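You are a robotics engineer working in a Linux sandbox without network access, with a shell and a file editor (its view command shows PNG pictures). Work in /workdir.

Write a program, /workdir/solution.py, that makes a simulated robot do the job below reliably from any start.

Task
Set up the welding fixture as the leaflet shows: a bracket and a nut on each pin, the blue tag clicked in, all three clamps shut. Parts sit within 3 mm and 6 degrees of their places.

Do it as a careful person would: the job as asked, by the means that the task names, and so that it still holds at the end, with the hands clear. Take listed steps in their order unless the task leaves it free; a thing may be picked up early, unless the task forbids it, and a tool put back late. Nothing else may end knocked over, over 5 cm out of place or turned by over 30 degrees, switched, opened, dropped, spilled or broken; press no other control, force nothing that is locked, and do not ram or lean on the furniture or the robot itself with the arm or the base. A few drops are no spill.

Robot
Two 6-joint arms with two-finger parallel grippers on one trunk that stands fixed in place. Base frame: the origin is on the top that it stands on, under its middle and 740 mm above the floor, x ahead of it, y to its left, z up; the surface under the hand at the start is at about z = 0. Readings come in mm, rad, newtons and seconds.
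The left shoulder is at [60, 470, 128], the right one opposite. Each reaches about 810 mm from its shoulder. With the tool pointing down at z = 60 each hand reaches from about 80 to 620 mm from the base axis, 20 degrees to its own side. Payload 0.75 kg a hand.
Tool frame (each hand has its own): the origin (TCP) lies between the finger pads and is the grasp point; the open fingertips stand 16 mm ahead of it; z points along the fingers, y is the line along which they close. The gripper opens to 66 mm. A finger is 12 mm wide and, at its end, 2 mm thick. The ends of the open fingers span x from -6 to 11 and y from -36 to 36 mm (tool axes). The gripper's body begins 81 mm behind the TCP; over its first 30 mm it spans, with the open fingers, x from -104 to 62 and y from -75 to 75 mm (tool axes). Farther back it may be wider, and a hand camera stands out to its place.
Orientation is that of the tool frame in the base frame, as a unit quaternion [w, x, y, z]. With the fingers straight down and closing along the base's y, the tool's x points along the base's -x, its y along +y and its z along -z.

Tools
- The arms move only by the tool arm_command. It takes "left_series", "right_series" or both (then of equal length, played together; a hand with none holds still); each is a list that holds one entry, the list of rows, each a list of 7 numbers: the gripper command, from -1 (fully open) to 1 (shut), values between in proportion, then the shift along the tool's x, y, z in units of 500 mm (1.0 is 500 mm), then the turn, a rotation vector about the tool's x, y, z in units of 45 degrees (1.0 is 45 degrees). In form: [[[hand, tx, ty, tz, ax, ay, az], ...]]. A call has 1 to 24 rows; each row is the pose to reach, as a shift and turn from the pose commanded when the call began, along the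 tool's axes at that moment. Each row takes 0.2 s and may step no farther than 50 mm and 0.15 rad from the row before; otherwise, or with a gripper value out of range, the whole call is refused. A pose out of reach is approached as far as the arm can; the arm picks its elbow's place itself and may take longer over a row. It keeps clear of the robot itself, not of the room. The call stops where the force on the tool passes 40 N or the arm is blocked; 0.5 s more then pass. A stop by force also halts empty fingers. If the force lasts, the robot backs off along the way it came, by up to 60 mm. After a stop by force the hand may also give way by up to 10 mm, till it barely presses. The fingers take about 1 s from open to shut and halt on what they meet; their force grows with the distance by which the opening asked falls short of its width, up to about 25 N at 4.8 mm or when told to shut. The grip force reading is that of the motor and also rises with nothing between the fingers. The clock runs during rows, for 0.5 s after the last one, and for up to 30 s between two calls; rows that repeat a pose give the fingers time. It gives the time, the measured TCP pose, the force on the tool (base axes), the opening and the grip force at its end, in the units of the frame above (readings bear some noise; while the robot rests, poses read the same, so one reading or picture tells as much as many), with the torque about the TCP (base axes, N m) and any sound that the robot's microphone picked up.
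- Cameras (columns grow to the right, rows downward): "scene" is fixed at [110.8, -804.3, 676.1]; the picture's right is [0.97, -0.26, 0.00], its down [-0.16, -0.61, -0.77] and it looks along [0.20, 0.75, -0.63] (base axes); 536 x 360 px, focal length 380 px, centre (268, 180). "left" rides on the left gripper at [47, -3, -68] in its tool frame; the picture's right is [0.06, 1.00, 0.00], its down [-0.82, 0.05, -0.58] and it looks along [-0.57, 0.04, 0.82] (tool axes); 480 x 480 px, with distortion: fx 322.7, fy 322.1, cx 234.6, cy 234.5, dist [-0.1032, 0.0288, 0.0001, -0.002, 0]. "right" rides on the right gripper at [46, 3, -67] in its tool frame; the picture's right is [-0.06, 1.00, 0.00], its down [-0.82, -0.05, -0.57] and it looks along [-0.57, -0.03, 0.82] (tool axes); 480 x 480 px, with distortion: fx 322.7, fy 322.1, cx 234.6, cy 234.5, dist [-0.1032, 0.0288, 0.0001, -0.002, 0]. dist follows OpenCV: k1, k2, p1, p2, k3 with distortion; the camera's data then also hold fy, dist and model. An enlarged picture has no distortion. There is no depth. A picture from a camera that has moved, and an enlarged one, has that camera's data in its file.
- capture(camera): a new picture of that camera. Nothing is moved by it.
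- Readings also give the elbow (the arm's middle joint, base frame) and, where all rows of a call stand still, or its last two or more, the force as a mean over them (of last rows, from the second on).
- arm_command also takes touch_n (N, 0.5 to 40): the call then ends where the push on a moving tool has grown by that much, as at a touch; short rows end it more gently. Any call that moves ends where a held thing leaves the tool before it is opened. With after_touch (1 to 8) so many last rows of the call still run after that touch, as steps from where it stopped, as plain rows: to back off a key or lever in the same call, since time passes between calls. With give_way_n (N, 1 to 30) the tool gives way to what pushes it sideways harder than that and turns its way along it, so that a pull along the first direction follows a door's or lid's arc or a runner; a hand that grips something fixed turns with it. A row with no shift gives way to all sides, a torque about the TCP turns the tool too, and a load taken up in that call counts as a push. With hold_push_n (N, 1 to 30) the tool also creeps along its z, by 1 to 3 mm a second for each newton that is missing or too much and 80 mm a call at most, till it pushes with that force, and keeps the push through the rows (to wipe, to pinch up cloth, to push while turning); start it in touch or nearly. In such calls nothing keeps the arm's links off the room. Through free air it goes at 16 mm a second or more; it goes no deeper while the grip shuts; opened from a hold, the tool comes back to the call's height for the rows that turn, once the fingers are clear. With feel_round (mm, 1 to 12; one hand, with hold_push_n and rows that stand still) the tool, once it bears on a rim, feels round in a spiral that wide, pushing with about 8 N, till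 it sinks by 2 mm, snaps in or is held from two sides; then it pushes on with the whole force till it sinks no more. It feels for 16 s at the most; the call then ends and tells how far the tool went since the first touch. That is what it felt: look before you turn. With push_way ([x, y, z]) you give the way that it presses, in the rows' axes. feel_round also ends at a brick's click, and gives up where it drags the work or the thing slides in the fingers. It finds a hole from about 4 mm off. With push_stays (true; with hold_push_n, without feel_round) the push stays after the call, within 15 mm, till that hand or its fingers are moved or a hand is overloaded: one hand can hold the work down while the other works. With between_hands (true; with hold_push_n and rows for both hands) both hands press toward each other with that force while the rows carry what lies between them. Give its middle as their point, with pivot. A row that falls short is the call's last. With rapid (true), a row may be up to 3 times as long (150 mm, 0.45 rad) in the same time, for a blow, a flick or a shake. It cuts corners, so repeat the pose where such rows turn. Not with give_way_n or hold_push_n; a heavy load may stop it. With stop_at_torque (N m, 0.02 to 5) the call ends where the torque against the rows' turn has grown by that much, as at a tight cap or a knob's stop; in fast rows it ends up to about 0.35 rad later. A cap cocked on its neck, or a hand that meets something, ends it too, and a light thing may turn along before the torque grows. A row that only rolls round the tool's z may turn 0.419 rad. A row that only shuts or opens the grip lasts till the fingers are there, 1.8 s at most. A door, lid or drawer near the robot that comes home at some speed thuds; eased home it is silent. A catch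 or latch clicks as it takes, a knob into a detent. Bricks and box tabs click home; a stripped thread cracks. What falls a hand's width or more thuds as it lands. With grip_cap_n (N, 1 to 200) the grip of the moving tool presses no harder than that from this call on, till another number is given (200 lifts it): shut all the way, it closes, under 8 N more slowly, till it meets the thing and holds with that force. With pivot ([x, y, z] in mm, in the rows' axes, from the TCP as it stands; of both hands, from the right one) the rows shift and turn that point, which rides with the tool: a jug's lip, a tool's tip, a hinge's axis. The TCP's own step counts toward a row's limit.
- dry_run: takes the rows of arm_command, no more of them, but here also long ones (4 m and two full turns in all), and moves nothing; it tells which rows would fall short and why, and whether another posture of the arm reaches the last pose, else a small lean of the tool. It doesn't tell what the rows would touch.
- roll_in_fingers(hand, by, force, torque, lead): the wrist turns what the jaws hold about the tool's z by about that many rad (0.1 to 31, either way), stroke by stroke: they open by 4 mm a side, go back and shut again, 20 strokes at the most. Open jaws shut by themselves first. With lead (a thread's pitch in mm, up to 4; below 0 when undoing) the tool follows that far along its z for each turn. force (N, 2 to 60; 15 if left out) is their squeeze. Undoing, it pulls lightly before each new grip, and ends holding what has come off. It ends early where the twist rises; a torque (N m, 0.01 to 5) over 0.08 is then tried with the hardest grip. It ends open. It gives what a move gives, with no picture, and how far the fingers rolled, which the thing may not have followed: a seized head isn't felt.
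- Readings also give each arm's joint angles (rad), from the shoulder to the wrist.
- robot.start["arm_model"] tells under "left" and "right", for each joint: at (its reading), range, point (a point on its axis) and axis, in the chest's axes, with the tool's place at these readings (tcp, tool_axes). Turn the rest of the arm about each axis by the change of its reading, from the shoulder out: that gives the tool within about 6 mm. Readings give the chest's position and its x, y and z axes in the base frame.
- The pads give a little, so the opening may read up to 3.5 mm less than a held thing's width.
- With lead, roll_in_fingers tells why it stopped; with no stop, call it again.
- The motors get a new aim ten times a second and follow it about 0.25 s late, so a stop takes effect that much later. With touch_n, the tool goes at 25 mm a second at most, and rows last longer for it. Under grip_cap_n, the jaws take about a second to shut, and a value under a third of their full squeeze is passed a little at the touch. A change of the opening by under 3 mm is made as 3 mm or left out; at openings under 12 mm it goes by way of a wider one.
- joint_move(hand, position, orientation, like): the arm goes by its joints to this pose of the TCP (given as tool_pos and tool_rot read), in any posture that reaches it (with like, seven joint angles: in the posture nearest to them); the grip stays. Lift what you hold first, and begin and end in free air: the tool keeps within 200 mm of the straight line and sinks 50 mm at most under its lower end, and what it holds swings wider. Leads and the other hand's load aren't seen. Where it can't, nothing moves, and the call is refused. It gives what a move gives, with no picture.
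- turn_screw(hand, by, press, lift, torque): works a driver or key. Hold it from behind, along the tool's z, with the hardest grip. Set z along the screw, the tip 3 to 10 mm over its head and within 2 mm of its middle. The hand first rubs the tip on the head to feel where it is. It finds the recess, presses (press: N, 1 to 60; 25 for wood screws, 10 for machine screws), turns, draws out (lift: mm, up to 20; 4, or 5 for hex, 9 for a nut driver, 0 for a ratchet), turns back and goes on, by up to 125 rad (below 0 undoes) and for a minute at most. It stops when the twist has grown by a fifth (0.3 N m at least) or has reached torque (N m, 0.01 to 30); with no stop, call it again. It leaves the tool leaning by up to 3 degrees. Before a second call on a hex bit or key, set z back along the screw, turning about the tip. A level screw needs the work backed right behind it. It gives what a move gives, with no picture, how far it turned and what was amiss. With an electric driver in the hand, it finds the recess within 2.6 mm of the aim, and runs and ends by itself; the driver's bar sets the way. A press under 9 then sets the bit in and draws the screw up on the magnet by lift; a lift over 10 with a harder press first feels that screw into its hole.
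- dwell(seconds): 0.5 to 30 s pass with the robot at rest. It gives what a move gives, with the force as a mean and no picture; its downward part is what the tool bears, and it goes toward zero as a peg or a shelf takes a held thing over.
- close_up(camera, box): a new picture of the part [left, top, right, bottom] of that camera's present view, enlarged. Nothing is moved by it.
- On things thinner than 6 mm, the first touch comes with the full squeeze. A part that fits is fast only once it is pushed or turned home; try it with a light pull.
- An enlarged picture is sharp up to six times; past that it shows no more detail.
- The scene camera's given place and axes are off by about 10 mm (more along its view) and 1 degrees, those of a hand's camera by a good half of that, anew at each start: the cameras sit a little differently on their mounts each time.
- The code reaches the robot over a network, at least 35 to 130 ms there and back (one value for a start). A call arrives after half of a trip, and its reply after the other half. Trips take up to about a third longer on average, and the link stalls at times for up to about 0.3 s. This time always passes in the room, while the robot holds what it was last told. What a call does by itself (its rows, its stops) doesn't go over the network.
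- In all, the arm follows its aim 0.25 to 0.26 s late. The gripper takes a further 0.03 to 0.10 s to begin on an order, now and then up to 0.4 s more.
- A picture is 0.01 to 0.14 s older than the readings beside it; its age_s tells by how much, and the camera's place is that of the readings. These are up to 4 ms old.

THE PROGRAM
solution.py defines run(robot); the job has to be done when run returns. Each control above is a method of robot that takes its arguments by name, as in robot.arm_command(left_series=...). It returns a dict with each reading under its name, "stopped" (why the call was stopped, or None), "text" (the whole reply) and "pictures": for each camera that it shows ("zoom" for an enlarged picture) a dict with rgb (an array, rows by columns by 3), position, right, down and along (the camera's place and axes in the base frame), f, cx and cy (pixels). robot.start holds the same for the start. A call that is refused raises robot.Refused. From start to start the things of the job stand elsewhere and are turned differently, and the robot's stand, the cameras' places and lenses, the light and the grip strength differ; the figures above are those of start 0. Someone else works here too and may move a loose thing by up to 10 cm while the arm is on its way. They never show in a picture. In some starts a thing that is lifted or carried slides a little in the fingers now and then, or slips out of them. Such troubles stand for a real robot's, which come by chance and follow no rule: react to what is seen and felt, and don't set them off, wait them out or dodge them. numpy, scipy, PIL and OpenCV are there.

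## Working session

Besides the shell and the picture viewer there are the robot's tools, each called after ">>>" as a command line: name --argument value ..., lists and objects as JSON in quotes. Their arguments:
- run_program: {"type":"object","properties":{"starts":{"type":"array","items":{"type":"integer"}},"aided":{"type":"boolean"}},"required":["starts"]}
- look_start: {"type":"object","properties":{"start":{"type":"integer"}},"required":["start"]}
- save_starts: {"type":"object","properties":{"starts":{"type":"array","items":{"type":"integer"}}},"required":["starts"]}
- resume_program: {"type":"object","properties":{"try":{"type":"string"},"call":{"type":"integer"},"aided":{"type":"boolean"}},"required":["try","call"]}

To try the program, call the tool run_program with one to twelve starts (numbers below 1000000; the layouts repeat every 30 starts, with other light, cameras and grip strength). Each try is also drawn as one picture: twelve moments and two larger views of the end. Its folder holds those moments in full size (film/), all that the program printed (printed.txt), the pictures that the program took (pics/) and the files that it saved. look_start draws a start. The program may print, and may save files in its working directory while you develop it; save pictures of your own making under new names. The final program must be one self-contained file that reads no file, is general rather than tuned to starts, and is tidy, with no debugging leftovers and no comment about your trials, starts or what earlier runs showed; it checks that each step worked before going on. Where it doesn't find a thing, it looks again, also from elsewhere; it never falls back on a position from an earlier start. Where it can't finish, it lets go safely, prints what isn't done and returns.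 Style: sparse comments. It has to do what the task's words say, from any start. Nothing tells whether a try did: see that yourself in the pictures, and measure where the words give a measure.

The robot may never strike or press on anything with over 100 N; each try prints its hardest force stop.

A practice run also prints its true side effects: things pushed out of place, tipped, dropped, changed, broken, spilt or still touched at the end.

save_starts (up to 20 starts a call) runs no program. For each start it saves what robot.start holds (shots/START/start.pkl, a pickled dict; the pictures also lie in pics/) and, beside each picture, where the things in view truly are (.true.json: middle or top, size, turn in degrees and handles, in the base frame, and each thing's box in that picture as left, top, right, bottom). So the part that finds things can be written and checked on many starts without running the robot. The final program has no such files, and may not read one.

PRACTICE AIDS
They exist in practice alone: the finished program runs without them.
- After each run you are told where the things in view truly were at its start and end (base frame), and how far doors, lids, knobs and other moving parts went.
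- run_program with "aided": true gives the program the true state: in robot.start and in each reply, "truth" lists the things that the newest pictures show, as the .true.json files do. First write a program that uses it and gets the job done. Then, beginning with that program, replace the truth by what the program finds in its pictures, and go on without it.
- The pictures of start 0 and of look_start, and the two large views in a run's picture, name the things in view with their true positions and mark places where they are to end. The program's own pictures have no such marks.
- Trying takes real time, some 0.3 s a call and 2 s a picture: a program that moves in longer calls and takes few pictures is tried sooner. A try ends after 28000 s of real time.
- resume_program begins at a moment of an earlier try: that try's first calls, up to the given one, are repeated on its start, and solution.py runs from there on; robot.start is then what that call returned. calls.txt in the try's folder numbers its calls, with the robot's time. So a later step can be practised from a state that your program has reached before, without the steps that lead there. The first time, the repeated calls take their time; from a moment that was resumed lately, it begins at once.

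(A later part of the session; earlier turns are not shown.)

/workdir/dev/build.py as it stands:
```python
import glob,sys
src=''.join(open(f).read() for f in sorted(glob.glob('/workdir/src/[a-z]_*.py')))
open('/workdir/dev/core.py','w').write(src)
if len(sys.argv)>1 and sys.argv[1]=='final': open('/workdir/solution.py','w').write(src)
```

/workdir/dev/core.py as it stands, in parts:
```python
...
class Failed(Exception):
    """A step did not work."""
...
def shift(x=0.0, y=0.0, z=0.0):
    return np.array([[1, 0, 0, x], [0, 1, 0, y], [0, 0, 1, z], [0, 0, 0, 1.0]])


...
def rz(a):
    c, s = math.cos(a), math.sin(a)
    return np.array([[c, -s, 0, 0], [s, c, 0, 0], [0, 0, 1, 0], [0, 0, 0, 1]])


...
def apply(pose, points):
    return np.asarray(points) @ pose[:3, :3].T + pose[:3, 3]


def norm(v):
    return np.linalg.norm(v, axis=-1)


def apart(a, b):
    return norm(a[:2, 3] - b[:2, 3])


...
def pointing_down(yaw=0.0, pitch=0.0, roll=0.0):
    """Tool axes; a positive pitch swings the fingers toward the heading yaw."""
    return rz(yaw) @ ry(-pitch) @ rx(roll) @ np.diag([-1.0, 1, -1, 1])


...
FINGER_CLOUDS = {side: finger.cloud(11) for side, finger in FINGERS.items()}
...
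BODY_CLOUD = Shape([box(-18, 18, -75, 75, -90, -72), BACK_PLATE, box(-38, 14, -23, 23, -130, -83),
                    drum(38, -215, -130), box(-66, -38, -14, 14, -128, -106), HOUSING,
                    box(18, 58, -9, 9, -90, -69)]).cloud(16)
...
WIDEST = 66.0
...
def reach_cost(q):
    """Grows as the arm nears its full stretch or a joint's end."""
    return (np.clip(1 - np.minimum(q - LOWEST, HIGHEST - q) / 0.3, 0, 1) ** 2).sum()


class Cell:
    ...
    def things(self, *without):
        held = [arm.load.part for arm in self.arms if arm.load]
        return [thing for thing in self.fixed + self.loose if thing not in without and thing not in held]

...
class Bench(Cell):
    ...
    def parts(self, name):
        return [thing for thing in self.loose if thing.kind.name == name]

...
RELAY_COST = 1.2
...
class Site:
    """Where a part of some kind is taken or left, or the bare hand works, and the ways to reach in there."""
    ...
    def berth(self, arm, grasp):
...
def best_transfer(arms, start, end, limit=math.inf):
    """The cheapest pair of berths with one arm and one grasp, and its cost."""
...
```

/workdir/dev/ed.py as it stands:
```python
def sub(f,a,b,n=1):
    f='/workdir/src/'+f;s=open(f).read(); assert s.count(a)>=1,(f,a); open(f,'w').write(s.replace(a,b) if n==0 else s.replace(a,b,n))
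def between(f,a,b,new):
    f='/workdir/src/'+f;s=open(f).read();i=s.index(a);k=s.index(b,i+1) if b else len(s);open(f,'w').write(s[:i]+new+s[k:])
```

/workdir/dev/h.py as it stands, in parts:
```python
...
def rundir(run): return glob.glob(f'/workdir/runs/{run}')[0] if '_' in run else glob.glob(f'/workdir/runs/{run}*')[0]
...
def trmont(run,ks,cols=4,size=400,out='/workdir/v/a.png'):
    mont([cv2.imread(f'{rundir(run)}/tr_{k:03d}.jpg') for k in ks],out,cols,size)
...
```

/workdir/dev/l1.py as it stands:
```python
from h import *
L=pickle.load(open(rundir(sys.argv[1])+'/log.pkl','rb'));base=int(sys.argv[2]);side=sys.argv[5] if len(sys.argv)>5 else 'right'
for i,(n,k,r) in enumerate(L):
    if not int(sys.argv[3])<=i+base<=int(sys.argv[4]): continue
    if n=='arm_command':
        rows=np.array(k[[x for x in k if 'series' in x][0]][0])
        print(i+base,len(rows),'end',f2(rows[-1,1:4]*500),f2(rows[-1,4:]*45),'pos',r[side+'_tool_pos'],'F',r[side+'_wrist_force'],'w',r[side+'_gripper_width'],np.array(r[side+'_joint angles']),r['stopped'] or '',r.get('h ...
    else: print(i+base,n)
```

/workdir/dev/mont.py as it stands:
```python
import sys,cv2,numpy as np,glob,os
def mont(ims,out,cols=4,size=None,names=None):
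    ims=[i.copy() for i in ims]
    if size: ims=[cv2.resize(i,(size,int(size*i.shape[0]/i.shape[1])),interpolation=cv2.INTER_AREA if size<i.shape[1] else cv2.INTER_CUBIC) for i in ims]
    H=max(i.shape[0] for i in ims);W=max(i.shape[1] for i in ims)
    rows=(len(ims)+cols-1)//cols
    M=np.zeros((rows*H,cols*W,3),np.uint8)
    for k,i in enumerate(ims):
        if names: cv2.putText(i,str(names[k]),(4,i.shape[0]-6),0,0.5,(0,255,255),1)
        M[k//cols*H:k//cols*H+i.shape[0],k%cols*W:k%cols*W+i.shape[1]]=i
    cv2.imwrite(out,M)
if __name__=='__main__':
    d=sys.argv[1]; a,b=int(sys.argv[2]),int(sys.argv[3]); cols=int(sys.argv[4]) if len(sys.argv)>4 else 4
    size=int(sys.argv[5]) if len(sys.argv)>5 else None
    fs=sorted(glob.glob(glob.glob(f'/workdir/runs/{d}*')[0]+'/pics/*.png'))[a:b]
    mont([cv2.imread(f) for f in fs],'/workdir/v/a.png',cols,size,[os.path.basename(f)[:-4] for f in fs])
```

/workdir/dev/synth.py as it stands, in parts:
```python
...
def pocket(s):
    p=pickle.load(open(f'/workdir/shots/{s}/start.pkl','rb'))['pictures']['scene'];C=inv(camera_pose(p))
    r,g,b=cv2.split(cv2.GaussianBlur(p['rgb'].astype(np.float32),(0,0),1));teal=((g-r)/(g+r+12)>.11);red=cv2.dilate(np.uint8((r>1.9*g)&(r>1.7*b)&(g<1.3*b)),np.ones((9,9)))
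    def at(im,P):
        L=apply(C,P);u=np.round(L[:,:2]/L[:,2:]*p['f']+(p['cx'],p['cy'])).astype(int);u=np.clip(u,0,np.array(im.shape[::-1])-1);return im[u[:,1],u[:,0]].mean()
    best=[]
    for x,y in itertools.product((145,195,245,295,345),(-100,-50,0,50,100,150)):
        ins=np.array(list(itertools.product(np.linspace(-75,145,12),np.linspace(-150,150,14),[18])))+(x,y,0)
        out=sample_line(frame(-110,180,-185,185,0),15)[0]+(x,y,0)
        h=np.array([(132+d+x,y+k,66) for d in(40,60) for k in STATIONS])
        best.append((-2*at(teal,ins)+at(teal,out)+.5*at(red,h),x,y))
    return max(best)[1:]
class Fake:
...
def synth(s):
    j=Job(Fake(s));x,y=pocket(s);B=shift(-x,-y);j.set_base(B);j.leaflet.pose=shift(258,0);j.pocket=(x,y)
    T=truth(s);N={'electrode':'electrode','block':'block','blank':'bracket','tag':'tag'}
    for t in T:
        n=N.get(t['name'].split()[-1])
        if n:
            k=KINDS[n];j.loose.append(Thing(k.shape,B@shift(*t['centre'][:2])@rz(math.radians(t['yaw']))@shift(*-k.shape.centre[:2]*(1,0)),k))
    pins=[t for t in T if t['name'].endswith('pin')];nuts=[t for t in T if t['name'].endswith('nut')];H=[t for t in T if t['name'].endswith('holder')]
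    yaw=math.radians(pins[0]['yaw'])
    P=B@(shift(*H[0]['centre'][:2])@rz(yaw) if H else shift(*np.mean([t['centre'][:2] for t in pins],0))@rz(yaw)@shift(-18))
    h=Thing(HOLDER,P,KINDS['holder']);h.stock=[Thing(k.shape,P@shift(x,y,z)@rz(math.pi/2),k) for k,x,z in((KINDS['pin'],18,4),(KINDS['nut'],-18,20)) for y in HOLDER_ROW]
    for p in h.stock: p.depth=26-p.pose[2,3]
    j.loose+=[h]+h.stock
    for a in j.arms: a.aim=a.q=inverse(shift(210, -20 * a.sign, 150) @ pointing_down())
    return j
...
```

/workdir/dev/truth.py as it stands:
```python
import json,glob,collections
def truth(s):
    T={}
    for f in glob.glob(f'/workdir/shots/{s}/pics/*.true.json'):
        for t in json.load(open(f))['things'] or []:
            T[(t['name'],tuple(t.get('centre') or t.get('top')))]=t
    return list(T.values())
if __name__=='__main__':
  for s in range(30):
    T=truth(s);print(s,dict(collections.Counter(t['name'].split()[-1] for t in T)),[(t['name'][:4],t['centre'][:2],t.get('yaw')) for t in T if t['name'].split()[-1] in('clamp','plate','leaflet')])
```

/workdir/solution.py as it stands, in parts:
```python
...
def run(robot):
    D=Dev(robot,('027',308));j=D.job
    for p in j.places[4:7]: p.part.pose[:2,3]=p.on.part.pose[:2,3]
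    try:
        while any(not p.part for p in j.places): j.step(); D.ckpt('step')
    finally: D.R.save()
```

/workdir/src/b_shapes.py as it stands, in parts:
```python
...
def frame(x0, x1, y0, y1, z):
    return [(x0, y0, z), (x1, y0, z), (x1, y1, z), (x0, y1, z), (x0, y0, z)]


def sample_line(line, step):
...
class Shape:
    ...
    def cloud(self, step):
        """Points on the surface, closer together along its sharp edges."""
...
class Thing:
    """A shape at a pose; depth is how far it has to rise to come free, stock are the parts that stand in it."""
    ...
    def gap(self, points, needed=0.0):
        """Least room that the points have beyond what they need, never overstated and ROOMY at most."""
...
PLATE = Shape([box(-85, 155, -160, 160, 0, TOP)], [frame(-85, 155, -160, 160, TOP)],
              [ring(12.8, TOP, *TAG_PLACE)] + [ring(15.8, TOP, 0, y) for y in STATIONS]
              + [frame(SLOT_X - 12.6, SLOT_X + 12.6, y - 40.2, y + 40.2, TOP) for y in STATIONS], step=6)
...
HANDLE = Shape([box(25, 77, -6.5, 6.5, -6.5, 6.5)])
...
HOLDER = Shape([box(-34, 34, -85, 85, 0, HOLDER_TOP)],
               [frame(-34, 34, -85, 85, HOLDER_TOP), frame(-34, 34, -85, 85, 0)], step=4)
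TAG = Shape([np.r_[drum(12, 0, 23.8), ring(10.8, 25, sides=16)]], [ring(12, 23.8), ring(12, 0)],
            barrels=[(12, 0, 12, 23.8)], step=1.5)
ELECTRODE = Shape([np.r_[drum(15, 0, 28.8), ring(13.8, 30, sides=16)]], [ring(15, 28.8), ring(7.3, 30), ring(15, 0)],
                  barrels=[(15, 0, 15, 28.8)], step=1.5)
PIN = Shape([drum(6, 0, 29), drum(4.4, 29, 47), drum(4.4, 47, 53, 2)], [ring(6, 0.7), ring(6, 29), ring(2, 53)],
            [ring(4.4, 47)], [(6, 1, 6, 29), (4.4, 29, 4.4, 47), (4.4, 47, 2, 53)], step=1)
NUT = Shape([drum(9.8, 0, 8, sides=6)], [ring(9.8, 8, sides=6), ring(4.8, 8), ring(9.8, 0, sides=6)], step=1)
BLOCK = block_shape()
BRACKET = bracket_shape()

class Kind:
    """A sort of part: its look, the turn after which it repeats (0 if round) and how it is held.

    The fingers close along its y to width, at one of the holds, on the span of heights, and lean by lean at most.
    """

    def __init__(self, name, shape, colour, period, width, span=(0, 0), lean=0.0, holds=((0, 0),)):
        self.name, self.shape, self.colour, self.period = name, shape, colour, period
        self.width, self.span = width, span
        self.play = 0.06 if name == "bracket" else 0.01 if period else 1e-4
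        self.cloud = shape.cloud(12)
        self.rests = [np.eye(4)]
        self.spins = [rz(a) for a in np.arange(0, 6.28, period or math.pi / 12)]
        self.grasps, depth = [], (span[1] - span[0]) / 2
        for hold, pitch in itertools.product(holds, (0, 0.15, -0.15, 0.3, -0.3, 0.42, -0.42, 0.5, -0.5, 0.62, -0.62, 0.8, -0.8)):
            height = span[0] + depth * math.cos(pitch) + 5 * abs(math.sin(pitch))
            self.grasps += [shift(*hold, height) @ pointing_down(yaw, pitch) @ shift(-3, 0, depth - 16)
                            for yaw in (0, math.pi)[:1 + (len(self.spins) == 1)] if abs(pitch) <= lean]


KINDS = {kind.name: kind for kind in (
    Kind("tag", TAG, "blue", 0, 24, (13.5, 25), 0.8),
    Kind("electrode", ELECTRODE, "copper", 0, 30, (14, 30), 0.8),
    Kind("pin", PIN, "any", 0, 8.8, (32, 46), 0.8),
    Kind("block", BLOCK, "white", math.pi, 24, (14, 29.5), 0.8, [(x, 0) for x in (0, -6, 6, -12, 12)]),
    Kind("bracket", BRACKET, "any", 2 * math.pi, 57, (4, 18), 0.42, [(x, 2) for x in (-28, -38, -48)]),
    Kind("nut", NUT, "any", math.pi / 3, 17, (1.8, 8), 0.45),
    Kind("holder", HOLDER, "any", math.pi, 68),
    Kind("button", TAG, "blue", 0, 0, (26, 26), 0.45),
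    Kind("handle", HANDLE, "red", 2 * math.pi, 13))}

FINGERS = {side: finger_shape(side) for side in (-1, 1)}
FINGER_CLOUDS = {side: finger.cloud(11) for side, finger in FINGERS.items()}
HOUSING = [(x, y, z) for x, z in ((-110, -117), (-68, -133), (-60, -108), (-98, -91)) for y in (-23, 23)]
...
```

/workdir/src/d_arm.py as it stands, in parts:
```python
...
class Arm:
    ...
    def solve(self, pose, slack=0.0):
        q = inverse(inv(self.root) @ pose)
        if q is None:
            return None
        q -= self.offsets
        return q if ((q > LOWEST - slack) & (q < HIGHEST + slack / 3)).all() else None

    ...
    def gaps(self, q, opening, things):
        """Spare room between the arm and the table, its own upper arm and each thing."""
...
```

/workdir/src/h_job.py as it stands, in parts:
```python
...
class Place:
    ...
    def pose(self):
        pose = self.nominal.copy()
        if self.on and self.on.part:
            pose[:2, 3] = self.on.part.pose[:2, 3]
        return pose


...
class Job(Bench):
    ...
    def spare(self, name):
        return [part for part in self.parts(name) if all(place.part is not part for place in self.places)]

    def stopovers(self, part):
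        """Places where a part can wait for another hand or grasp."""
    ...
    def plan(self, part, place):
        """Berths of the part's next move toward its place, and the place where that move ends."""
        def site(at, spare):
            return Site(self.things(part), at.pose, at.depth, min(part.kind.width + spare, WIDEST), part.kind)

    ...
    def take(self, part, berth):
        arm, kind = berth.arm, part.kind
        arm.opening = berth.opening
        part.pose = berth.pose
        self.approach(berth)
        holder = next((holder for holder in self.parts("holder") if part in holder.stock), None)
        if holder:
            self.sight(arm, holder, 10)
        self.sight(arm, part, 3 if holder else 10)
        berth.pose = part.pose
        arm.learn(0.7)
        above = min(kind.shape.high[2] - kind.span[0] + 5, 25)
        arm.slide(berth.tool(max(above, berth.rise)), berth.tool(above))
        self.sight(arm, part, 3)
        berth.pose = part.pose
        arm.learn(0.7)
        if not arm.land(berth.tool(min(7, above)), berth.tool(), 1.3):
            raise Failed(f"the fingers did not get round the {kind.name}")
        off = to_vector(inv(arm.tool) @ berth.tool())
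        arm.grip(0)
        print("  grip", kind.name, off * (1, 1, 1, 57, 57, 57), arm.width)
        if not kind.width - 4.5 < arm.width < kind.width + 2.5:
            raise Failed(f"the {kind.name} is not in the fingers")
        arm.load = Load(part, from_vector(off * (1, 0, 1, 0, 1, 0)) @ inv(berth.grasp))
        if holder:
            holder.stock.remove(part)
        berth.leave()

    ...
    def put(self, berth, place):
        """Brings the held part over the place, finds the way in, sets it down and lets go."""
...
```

```bash
cd /workdir/dev; python3 - <<'E'
s=open('synth.py').read()
s=s.replace("    return max(best)[1:]","""    T=truth(s)
    for t in T:
        if t['name'].endswith('clamp'): return int(t['centre'][0]-159),int(t['centre'][1]-{'l':100,'m':0,'r':-100}[t['name'][0]])
    pts=np.concatenate([apply(shift(*t['centre'][:2])@rz(math.radians(t['yaw'])),sample_line(frame(*(np.outer(t['size'][:2],(-.4,.4)).ravel()),5),5)[0]) for t in T if 'yaw' in t and t['name']!='leaflet'])
    best=[b for b in best if Thing(PLATE,shift(*b[1:])).gap(pts)>5 and b[1]<=295]
    return max(best)[1:]""")
open('synth.py','w').write(s)
E
python3 synth.py
cat > e1.py <<'E'
from ed import *
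between('b_shapes.py','class Kind','FINGERS =','''class Kind:
    """A sort of part: its look, the turn after which it repeats (0 if round) and how it is held.

    The fingers close along its y to width and lean by lean at most; a hold is x, y and the height of their tips.
    """

    def __init__(self, name, shape, colour, period, width, holds=(), top=0.0, lean=0.0):
        self.name, self.shape, self.colour, self.period, self.width = name, shape, colour, period, width
        self.play = 0.06 if name == "bracket" else 0.01 if period else 1e-4
        self.cloud = shape.cloud(12)
        self.rests = [np.eye(4)]
        self.spins = [rz(a) for a in np.arange(0, 6.28, period or math.pi / 12)]
        self.grasps = []
        for (x, y, low), pitch in itertools.product(holds, (pitch for pitch in LEANS if abs(pitch) <= lean)):
            depth = (top - low) / 2
            height = low + depth * math.cos(pitch) + 5 * abs(math.sin(pitch))
            self.grasps += [shift(x, y, height) @ pointing_down(yaw, pitch) @ shift(-3, 0, depth - 16)
                            for yaw in (0, math.pi)[:1 + (len(self.spins) == 1)]]


LEANS = (0, 0.15, -0.15, 0.3, -0.3, 0.42, -0.42, 0.5, -0.5, 0.62, -0.62, 0.8, -0.8)
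KINDS = {kind.name: kind for kind in (
    Kind("tag", TAG, "blue", 0, 24, [(0, 0, 13.5)], 25, 0.8),
    Kind("electrode", ELECTRODE, "copper", 0, 30, [(0, 0, 14)], 30, 0.8),
    Kind("pin", PIN, "any", 0, 8.8, [(0, 0, 32)], 46, 0.8),
    Kind("block", BLOCK, "white", math.pi, 24, [(x, 0, 14) for x in (0, -6, 6, -12, 12)], 29.5, 0.8),
    Kind("bracket", BRACKET, "any", 2 * math.pi, 57, [(-30, 2, 5), (-34, 2, 8), (-40, 2, 8), (-50, 2, 8)], 18, 0.42),
    Kind("nut", NUT, "any", math.pi / 3, 17, [(0, 0, 1.8)], 8, 0.45),
    Kind("holder", HOLDER, "any", math.pi, 68),
    Kind("button", TAG, "blue", 0, 0, [(0, 0, 26)], 26, 0.45),
    Kind("handle", HANDLE, "red", 2 * math.pi, 13))}

''')
sub('h_job.py','above = min(kind.shape.high[2] - kind.span[0] + 5, 25)','above = min(kind.shape.high[2] - apply(berth.grasp, (3, 0, 16))[2] + 6, 25)')
E
python3 e1.py; python3 build.py; cat > q5.py <<'E'
from synth import *
import sys
def sim(s):
    j=synth(s);out=[];t0=time.time()
    for place0 in j.places:
        kind=next((p.kind for p in j.places if not p.part),None)
        if kind is None: break
        pairs=list(zip(sorted(j.spare(kind.name),key=lambda part:part.pose[1,3]),(p for p in j.places if p.kind is kind and not p.part)))
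        if not pairs:
            pl=next(p for p in j.places if not p.part);pl.part=Thing(kind.shape,pl.pose,kind);j.loose.append(pl.part);out.append(kind.name[:3]+':-');continue
        part,place=max(pairs,key=lambda pair:apart(pair[0].pose,pair[1].pose));txt=kind.name[:3]+':';at=part.pose[:2,3].copy()
        for _ in range(3):
            try: pick,put,stop,cost=j.plan(part,place)
            except Failed: txt+='FAIL%s'%at.round();break
            txt+=f'{pick.arm.side[0].upper()}{cost:.1f}'+'n'*int(pick.opening<min(kind.width+10,66));part.pose=put.pose;part.depth=stop.depth
            if stop is place: break
        place.part=part;part.pose=place.pose;out.append(txt)
    print(s,j.pocket,' '.join(out),'%.0fs'%(time.time()-t0),flush=True)
for s in eval(sys.argv[1]): sim(s)
E
export OMP_NUM_THREADS=1; (python3 q5.py "range(0,30,2)" > /tmp/a.txt &) ; timeout 570 python3 q5.py "range(1,30,2)" > /tmp/b.txt; sleep 3; cat /tmp/a.txt /tmp/b.txt | sort -n
```

```text
[(0, (295, 50)), (1, (295, -100)), (2, (295, 0)), (3, (295, 100)), (4, (295, 0)), (5, (295, 0)), (6, (245, 50)), (7, (295, 100)), (8, (295, -100)), (9, (295, 150)), (10, (295, 0)), (11, (295, 100)), (12, (295, 50)), (13, (295, 150)), (14, (295, 0)), (15, (295, 0)), (16, (295, 100)), (17, (295, 50)), (18, (295, 50)), (19, (245, 50)), (20, (295, 0)), (21, (245, -50)), (22, (295, 0)), (23, (195, 0)), (24, (245, 50)), (25, (295, 0)), (26, (295, 50)), (27, (295, 0)), (28, (295, 100)), (29, (295, 100))]
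0 (295, 50) tag:R0.0 ele:R0.1 ele:R0.2 ele:L1.3 pin:R1.3 pin:R0.4 pin:R0.3 blo:L1.0 blo:R1.0 blo:R1.0 bra:L1.2 bra:L0.6 bra:- nut:R1.8nL0.3 nut:R0.7 nut:R0.6 63s
1 (295, -100) tag:R0.0 ele:R0.1 ele:R0.1 ele:R0.1 pin:R0.3 pin:R0.3 pin:R0.3 blo:R1.0 blo:R1.0 blo:R1.0 bra:L2.4nR0.6 bra:L2.4nR0.6 bra:L0.6 nut:R0.6 nut:R0.6 nut:R0.6 39s
2 (295, 0) tag:R0.0 ele:R0.1 ele:R0.4 ele:R0.1 pin:R0.7 pin:R0.3 pin:R0.3 blo:R1.0 blo:R1.0 blo:R1.0 bra:L0.6 bra:L2.4nR0.6 bra:L0.6 nut:R1.7 nut:R0.6 nut:R0.6 31s
3 (295, 100) tag:R0.0 ele:R0.1 ele:L0.8 ele:R0.5 pin:L1.0 pin:R0.7 pin:R0.3 blo:R1.0 blo:R2.2nL0.9 blo:R1.0 bra:L0.6 bra:L0.6 bra:L0.6 nut:L1.0 nut:L1.2 nut:R0.6 26s
4 (295, 0) tag:R0.0 ele:R0.1 ele:R0.4 ele:R0.1 pin:R0.7 pin:R0.3 pin:R0.3 blo:R1.0 blo:R1.0 blo:R1.0 bra:L2.4nR0.6 bra:L0.6 bra:L0.6 nut:R1.7 nut:R0.6 nut:R0.6 32s
5 (295, 0) tag:- ele:R0.1 ele:R0.1 ele:L0.1 pin:R0.7 pin:R0.3 pin:R0.3 blo:R1.0 blo:R1.0 blo:R1.0 bra:L2.4nR0.6 bra:L0.6 bra:L0.6 nut:R1.7 nut:R0.6 nut:R0.6 33s
6 (245, 50) tag:R0.0 ele:R0.8 ele:R0.1 ele:R0.1 pin:R1.0 pin:R0.3 pin:R0.3 blo:R2.2L0.9 blo:R1.0 blo:R1.0 bra:L0.6 bra:L1.6 bra:L0.6 nut:L1.5 nut:R0.6 nut:R0.6 37s
7 (295, 100) tag:R0.0 ele:R0.4 ele:R0.1 ele:L0.1 pin:L1.9 pin:R0.7 pin:R0.3 blo:R2.2nL0.9 blo:R1.0 blo:R1.0 bra:L0.6 bra:L0.6 bra:L0.6 nut:L1.4 nut:L1.1 nut:R0.6 66s
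8 (295, -100) tag:R0.0 ele:R0.1 ele:R0.1 ele:R0.1 pin:R0.3 pin:R0.3 pin:R0.3 blo:R1.1 blo:R0.9 blo:R1.0 bra:L0.6 bra:R1.4 bra:L2.4nR0.6 nut:R0.6 nut:R0.6 nut:R0.6 29s
9 (295, 150) tag:- ele:R0.2 ele:R1.1 ele:L0.1 pin:L1.1 pin:R1.3 pin:R0.4 blo:L1.2 blo:R2.2nL0.9 blo:R1.0 bra:FAIL[273. 183.] bra:L0.6 bra:L0.6 nut:L1.0 nut:L1.4 nut:R0.7 63s
10 (295, 0) tag:L0.6 ele:R0.1 ele:R0.1 ele:L0.1 pin:R0.7 pin:R0.3 pin:R0.3 blo:R1.0 blo:R1.0 blo:R1.0 bra:L2.4nR0.6 bra:L0.6 bra:L0.6 nut:R1.7 nut:R0.6 nut:R0.6 27s
11 (295, 100) tag:R0.0 ele:R0.5 ele:R0.1 ele:R1.3L0.1 pin:L1.9 pin:R0.7 pin:R0.3 blo:R2.2L0.9 blo:R1.0 blo:R1.0 bra:L0.6 bra:L0.6 bra:L0.6 nut:L1.4 nut:L1.1 nut:R0.6 64s
12 (295, 50) tag:R0.0 ele:R0.2 ele:L0.1 ele:R0.1 pin:R1.3 pin:R0.4 pin:R0.3 blo:R1.0 blo:R1.1 blo:R2.2nL0.9 bra:L1.2 bra:L0.6 bra:L0.6 nut:R1.8nL0.3 nut:R0.7 nut:R0.6 53s
13 (295, 150) tag:R0.2 ele:R1.1 ele:R0.2 ele:L0.1 pin:L1.9 pin:L1.3 pin:R0.4 blo:R2.2nL0.9 blo:R1.0 blo:R2.2nL0.9 bra:L0.6 bra:L0.6 bra:L0.6 nut:L1.4 nut:L1.0 nut:R0.7 80s
14 (295, 0) tag:FAIL[ 329. -211.] ele:R0.1 ele:R0.1 ele:- pin:R0.7 pin:R0.3 pin:R0.3 blo:R1.0 blo:R1.6 blo:R1.0 bra:L2.4nR0.6 bra:L0.6 bra:L0.6 nut:R1.7 nut:R0.6 nut:R0.6 49s
15 (295, 0) tag:FAIL[198. -66.] ele:R0.5 ele:R0.1 ele:R0.1 pin:R0.7 pin:R0.3 pin:R0.3 blo:R1.0 blo:R1.0 blo:R1.0 bra:L2.4nR0.6 bra:L0.6 bra:L0.6 nut:R1.7 nut:R0.6 nut:R0.6 69s
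16 (295, 100) tag:R0.0 ele:R0.1 ele:L0.1 ele:R0.4 pin:L1.0 pin:R0.7 pin:R0.3 blo:R1.0 blo:R2.1nL0.9 blo:R1.0 bra:L0.6 bra:L0.8 bra:L0.6 nut:L1.0 nut:L1.0 nut:R0.6 21s
17 (295, 50) tag:R0.0 ele:R1.1 ele:R0.2 ele:R0.1 pin:R1.3 pin:R0.4 pin:R0.3 blo:R2.1nL0.9 blo:R1.0 blo:R1.0 bra:L1.3 bra:L0.6 bra:L0.6 nut:R1.8nL0.3 nut:R0.7 nut:R0.6 50s
18 (295, 50) tag:- ele:R0.2 ele:FAIL[183. -65.] ele:R0.1 pin:R1.3 pin:R0.4 pin:R0.3 blo:R2.2nL0.9 blo:R1.0 blo:R1.0 bra:L1.5 bra:L0.6 bra:L0.6 nut:R1.8nL0.3 nut:R0.7 nut:R0.6 87s
19 (245, 50) tag:R0.0 ele:R0.1 ele:R0.8 ele:R0.1 pin:R1.0 pin:R0.3 pin:R0.3 blo:R1.4 blo:R1.0 blo:R1.0 bra:L0.8 bra:L0.6 bra:L0.6 nut:R1.8nL0.3 nut:R0.6 nut:R0.6 34s
20 (295, 0) tag:R0.0 ele:R0.1 ele:R0.1 ele:L0.2 pin:R0.7 pin:R0.3 pin:R0.3 blo:R1.0 blo:R1.0 blo:R1.0 bra:L0.6 bra:L0.6 bra:L2.4nR0.6 nut:R1.7 nut:R0.6 nut:R0.6 36s
22 (295, 0) tag:R1.7 ele:R0.1 ele:R0.1 ele:L0.1 pin:R0.7 pin:R0.3 pin:R0.3 blo:R1.0 blo:R1.0 blo:R1.0 bra:L2.4nR0.6 bra:L0.6 bra:L0.6 nut:R1.7 nut:R0.6 nut:R0.6 34s
24 (245, 50) tag:R0.0 ele:R0.8 ele:R0.1 ele:R0.1 pin:R1.0 pin:R0.3 pin:R0.3 blo:R1.0 blo:R1.0 blo:R1.4 bra:L0.6 bra:L0.8 bra:L0.6 nut:L1.1 nut:R0.6 nut:R0.6 23s
```

```bash
cd /workdir/dev; pkill -f q5.py; cat > q6.py <<'E'
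from synth import *
for s,name,at in ((15,'tag',(198,-66)),(18,'electrode',(183,-65)),(14,'tag',(329,-211)),(22,'tag',(227,-13))):
    j=synth(s);part=min(j.parts(name),key=lambda p:norm(p.pose[:2,3]-at));things=j.things(part);k=part.kind
    names={id(t):(t.kind.name if t.kind else 'f%d'%j.fixed.index(t)) for t in j.fixed+j.loose}
    print(s,name,part.pose[:2,3],j.pocket)
    for roll in (0,.15,-.15,.3,-.3):
        best=[]
        for arm in j.arms:
            for yaw in np.radians(np.arange(0,360,7.5)):
                for pitch in np.arange(-.9,.91,.1):
                    T=shift(*part.pose[:2,3],20)@pointing_down(yaw,pitch,roll)@shift(-3,0,-10);q=arm.solve(T)
                    if q is None: continue
                    g=arm.gaps(q,k.width+8,things);best.append((round(g.min(),1),arm.side[0],round(math.degrees(yaw)),round(pitch,1),round(reach_cost(q),2),names[id(things[g[2:].argmin()])]))
        best.sort(reverse=True);print('  roll',roll,sum(b[0]>.5 for b in best),[tuple(map(str,b)) for b in best[:3]])
E
OMP_NUM_THREADS=1 python3 q6.py | tr -d "'"
```

```text
15 tag [198. -66.] (295, 0)
  roll 0 0 [(-1.0, r, 262, -0.0, 1.28, f5), (-1.5, r, 270, -0.0, 1.33, f5), (-1.5, r, 82, 0.1, 0.19, f5)]
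  roll 0.15 3 [(3.2, r, 262, 0.1, 0.81, f5), (1.5, r, 278, 0.2, 1.34, f5), (1.2, r, 270, 0.1, 0.39, f8)]
  roll -0.15 5 [(2.6, r, 90, -0.1, 0.77, f8), (1.6, r, 82, -0.0, 0.08, f5), (1.6, r, 75, -0.0, 0.2, f5)]
  roll 0.3 0 [(0.4, r, 262, 0.1, 0.01, f5), (0.2, r, 270, 0.2, 0.08, f5), (-1.9, r, 285, 0.3, 0.01, f8)]
  roll -0.3 3 [(2.2, r, 82, -0.0, 0.0, f5), (1.1, r, 75, -0.0, 0.0, f5), (1.0, r, 75, -0.1, 0.35, f6)]
18 electrode [183. -65.] (295, 50)
  roll 0 2 [(1.0, l, 292, 0.3, 0.5, f8), (0.7, l, 285, 0.3, 0.81, f8), (-0.2, l, 98, -0.3, 0.73, f6)]
  roll 0.15 3 [(2.1, l, 270, 0.2, 1.32, f0), (0.7, l, 278, 0.3, 0.05, f6), (0.7, l, 270, 0.3, 0.08, f6)]
  roll -0.15 0 [(-0.4, l, 285, 0.4, 0.65, f6), (-0.9, l, 82, -0.2, 0.83, f6), (-1.5, l, 292, 0.4, 0.15, f6)]
  roll 0.3 0 [(-1.0, l, 262, 0.2, 0.01, f5), (-2.1, l, 270, 0.2, 0.02, f5), (-2.8, l, 270, 0.3, 0.0, f6)]
  roll -0.3 0 [(-3.3, l, 98, -0.2, 0.04, f6), (-3.6, l, 53, -0.1, 0.06, f6), (-3.7, l, 308, 0.3, 1.15, f6)]
14 tag [ 329. -211.] (295, 0)
  roll 0 0 [(-5.9, r, 270, -0.4, 1.04, f1), (-6.2, r, 90, 0.4, 1.34, f1), (-6.3, r, 270, -0.5, 0.45, f1)]
  roll 0.15 0 [(-7.0, r, 278, -0.9, 0.08, f1), (-7.0, r, 270, -0.4, 0.0, f1), (-7.2, r, 278, -0.8, 0.04, f1)]
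  roll -0.15 0 [(-7.0, r, 262, -0.9, 0.37, f1), (-7.2, r, 262, -0.8, 0.46, f1), (-7.2, r, 98, 0.9, 0.07, f1)]
  roll 0.3 0 [(-6.2, r, 278, -0.4, 0.0, f1), (-6.6, r, 278, -0.5, 0.0, f1), (-7.3, r, 278, -0.6, 0.0, f1)]
  roll -0.3 0 [(-6.5, r, 98, 0.4, 0.0, f1), (-6.9, r, 98, 0.5, 0.0, f1), (-7.4, r, 255, -0.9, 0.88, f1)]
22 tag [227. -13.] (295, 0)
  roll 0 7 [(5.5, r, 270, -0.5, 0.26, f5), (5.0, r, 90, 0.6, 0.07, f5), (3.9, r, 90, 0.5, 0.46, f6)]
  roll 0.15 6 [(6.9, r, 285, -0.4, 0.4, f6), (4.5, r, 278, -0.4, 0.08, f6), (1.5, r, 285, -0.5, 0.1, f5)]
  roll -0.15 7 [(6.7, r, 105, 0.5, 0.14, f5), (4.6, r, 105, 0.4, 0.59, f6), (2.8, r, 98, 0.5, 0.02, f5)]
  roll 0.3 7 [(4.1, r, 285, -0.3, 0.0, f6), (3.9, r, 300, -0.1, 0.46, f6), (3.9, r, 292, -0.2, 0.09, f6)]
  roll -0.3 4 [(4.3, r, 112, 0.3, 0.03, f6), (3.6, r, 120, 0.2, 0.25, f6), (3.3, r, 112, 0.4, 0.01, f8)]
```

```bash
cd /workdir/dev; cat > e1.py <<'E'
from ed import *
between('h_job.py','    def plan(self','    def approach','''    def site(self, part, at, spare):
        return Site(self.things(part), at.pose, at.depth, min(part.kind.width + spare, WIDEST), part.kind)

    def plan(self, part, place):
        """Berths of the part's next move toward its place, and the place where that move ends."""
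        end = self.site(part, place, 6)
        for spare in (10, 5):
            start, stop = self.site(part, part, spare), place
            cost, pick, put = best_transfer(self.arms, start, end)
            for other in self.stopovers(part) if cost > RELAY_COST else []:
                onward = best_transfer(self.arms, self.site(part, other, 10), end, cost - RELAY_COST)
                if onward[1]:
                    first = best_transfer(self.arms, start, self.site(part, other, 6), cost - RELAY_COST - onward[0])
                    if first[1]:
                        cost, pick, put, stop = first[0] + onward[0] + RELAY_COST, first[1], first[2], other
            if pick:
                return pick, put, stop, cost
        raise Failed(f"no hand can bring the {part.kind.name} to its place")

''')
E
python3 e1.py; python3 build.py; cat > q7.py <<'E'
from synth import *
import cProfile,pstats
j=synth(0);j.places=j.places
for name in('nut',):
    part=j.spare(name)[0];place=[p for p in j.places if p.kind.name==name][2]
    cProfile.run('j.plan(part,place)','/tmp/p');pstats.Stats('/tmp/p').sort_stats('tottime').print_stats(12)
print(len(BODY_CLOUD),len(FINGER_CLOUDS[1]))
E
OMP_NUM_THREADS=1 python3 q7.py | tail -22
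```

```text
         11385002 function calls in 27.326 seconds

   Ordered by: internal time
   List reduced from 110 to 12 due to restriction <12>

   ncalls  tottime  percall  cumtime  percall filename:lineno(function)
   764963   11.377    0.000   11.377    0.000 {method 'reduce' of 'numpy.ufunc' objects}
   349871    4.989    0.000   23.719    0.000 /workdir/dev/core.py:224(gap)
   379756    3.169    0.000    3.219    0.000 /workdir/dev/core.py:59(apply)
   365258    1.371    0.000    2.097    0.000 /workdir/dev/core.py:42(inv)
   683498    0.517    0.000    0.517    0.000 {built-in method numpy.array}
     7716    0.336    0.000   22.389    0.003 /workdir/dev/core.py:841(gaps)
    23148    0.272    0.000    0.735    0.000 /workdir/dev/core.py:89(links)
     7716    0.256    0.000    1.485    0.000 /workdir/dev/core.py:833(body)
     1288    0.206    0.000   27.174    0.021 /workdir/dev/core.py:1218(clear)


810 246
```

>>> resume_program --try "027_start6" --call 308

```text
start 6: the program crashed; ended at 727 s after 45 calls; force stops 0; side effects: none; picture: runs/031_start6/film.png
truly, at the start (base frame, mm): copper electrode middle [417.0, -314.0, 15.0], turned -112.0 degrees; white rest block middle [517.0, -199.0, 21.0], turned -20.0 degrees; bracket blank middle [185.0, 345.0, 17.0], turned 12.0 degrees; weld nut middle [193.0, -165.0, 24.0], turned -98.0 degrees; copper electrode middle [277.0, -473.0, 15.0], turned -159.0 degrees; black locating pin middle [248.0, -209.0, 31.0], turned -98.0 degrees; white rest block middle [47.0, -173.0, 21.0], turned -82.0 degrees; bracket blank middle [388.0, 481.0, 17.0], turned -135.0 degrees; weld nut middle [253.0, -173.0, 24.0], turned -98.0 degrees; copper electrode middle [324.0, -351.0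, 15.0], turned 28.0 degrees; black locating pin middle [307.0, -217.0, 31.0], turned -98.0 degrees; white rest block middle [405.0, -220.0, 21.0], turned 117.0 degrees; bracket blank middle [444.0, 205.0, 17.0], turned 84.0 degrees; weld nut middle [312.0, -182.0, 24.0], turned -98.0 degrees; blue data tag middle [407.0, -150.0, 13.0], turned 83.0 degrees; middle red clamp middle [404.0, 50.0, 79.0], turned to 90.0 degrees (shut 0.0, open 90.0)
truly, at the end (base frame, mm): white rest block middle [321.0, 50.0, 29.0], turned 90.0 degrees; bracket blank middle [185.0, 345.0, 17.0], turned 12.0 degrees; weld nut middle [192.0, -168.0, 24.0], turned -98.0 degrees; white rest block middle [320.0, 149.0, 29.0], turned 90.0 degrees; bracket blank middle [259.0, 150.0, 55.0], turned 180.0 degrees; weld nut middle [251.0, -176.0, 24.0], turned -98.0 degrees; copper electrode middle [244.0, 50.0, 23.0], turned 74.0 degrees; white rest block middle [320.0, -51.0, 29.0], turned -90.0 degrees; bracket blank middle [260.0, -51.0, 55.0], turned 179.0 degrees; weld nut middle [310.0, -184.0, 24.0], turned -97.0 degrees; blue data tag middle [183.0, 0.0, 21.0], turned 82.0 degrees; left red clamp middle [404.0, 150.0, 79.0], turned to 90.0 degrees (shut 0.0, open 90.0); pin and nut holder middle [248.0, -194.0, 13.0], turned -98.0 degrees; middle red clamp middle [404.0, 50.0, 79.0], turned to 90.0 degrees (shut 0.0, open 90.0)
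truly, parts that move: middle red clamp turns from 0 (shut) to 90 (open) degrees: 90 at the start, 90 to 90 on the way, 90 at the end; right red clamp turns from 0 (shut) to 90 (open) degrees: 90 at the start, 90 to 90 on the way, 90 at the end; left red clamp turns from 0 (shut) to 90 (open) degrees: 90 at the start, 90 to 90 on the way, 90 at the end
Traceback (most recent call last):
  File "solution.py", line 7, in run
    while any(not p.part for p in j.places): j.step(); D.ckpt('step')
                                             ~~~~~~^^
  File "/workdir/dev/core.py", line 1502, in step
    self.take(part, pick)
    ~~~~~~~~~^^^^^^^^^^^^
  File "/workdir/dev/core.py", line 1368, in take
    raise Failed(f"the fingers did not get round the {kind.name}")
core.Failed: the fingers did not get round the bracket
```

```bash
cd /workdir/dev; cat ../runs/031_start6/trace.txt; python3 l1.py 031 308 346 360 left; python3 -c "
from h import *
import glob
n=len(glob.glob(rundir('031')+'/tr_*.jpg'));trmont('031',range(n-5,n+1),3,480)"
```

```text
308 move bracket left True 0.62 0
311 #1 take bracket l [-0.2 -1.8 0.0 0.0 0.0 -1.2] 181 0.85 1.00 x1.0
313 #2 take bracket l [-0.0 0.3 -0.0 -0.0 0.0 0.1] 182 0.84 1.00 x1.0
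315   grip bracket [-0.5 0.0 -0.9 -0.3 0.2 0.1] 56.4
319 #3 load bracket l [-0.6 -0.2 0.9 0.0 0.3 -0.2] 177 0.86 1.00 x1.0
321 #4 load bracket l [-0.0 -0.1 0.4 0.0 -0.1 -0.2] 176 0.86 1.00 x1.0
321   over [-0.1 1.2 30.2]
321 ckpt over
322   press 5 [0.0 0.0] [0.1 -0.7 -5.0] [1.9 -1.6 2.2]
323   press 12 [-0.1 0.4] [0.1 -0.2 -12.3] [1.6 -1.7 1.9]
324   down [0.2 -0.7 0.4] [0.7 -0.7 13.1]
328 #5 take bracket l [-1.1 1.7 0.2 -0.0 0.0 0.6] 159 0.82 1.00 x1.4
328 ckpt step
328 move bracket left True 1.48 17
330 #6 take bracket l [0.7 -0.9 -0.1 -0.0 -0.0 0.1] 229 0.85 0.97 x1.5
332 #7 take bracket l [-0.1 -0.1 -0.0 0.0 -0.0 -0.6] 193 0.81 0.98 x1.0
334   grip bracket [0.2 -0.0 0.1 0.1 0.1 0.1] 56.1
338 #8 load bracket l [1.2 -1.1 -0.0 -0.0 0.9 -1.2] 144 0.81 0.97 x1.0
340 #9 load bracket l [-0.4 0.2 -1.0 0.0 0.1 0.2] 144 0.90 0.96 x1.0
340   over [-0.2 0.6 27.4]
340 ckpt over
341   press 5 [0.0 0.0] [0.1 0.0 -4.4] [0.9 -4.1 2.0]
342   press 12 [-0.0 -0.0] [-0.2 -0.0 -11.1] [0.4 -2.2 1.7]
343   down [-0.1 -1.1 0.9] [1.1 -7.4 10.8]
347 #10 take bracket l [-0.7 1.8 -0.0 0.0 -0.0 0.0] 120 0.84 1.00 x1.0
347 ckpt step
347 move bracket left True 0.63 0
350 #11 take bracket l [-0.3 0.4 -0.1 -0.0 -0.0 -0.5] 183 0.91 1.00 x1.0
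352 #12 take bracket l [0.1 -0.0 -0.1 -0.0 -0.0 -0.1] 188 0.91 1.00 x1.3
346 2 end [0.0 0.0 -0.0] [0.0 0.0 0.0] pos [279.3, -57.3, 121.0] F [-1.1, 4.2, -5.4] w 66.0 [ 1.28  0.76  0.    0.79 -0.3   1.5   1.34]  
347 capture
348 24 end [89.3 391.9 12.1] [22.4 9.6 161.7] pos [180.2, 325.5, 78.9] F [4.1, -6.2, 1.4] w 66.0 [ 0.92 -0.45  0.    2.53 -0.04  1.05 -1.84]  
349 4 end [-5.2 -17.7 9.6] [0.1 -0.6 6.2] pos [169.3, 340.6, 68.7] F [3.3, -5.9, 0.9] w 66.0 [ 0.9  -0.5   0.    2.6  -0.03  1.03 -1.97]  
350 capture
351 6 end [-1.7 -1.5 24.4] [0.3 -0.2 0.8] pos [169.1, 340.6, 63.0] F [1.4, -1.3, 4.4] w 66.0 [ 0.9  -0.5   0.    2.62 -0.03  1.   -1.98]  
352 close_up
353 10 end [-4.9 -7.3 35.2] [1.5 -0.9 0.6] pos [169.0, 340.8, 62.7] F [1.6, -0.3, 4.4] w 66.0 [ 0.9  -0.5   0.    2.62 -0.03  1.   -1.98]  
```

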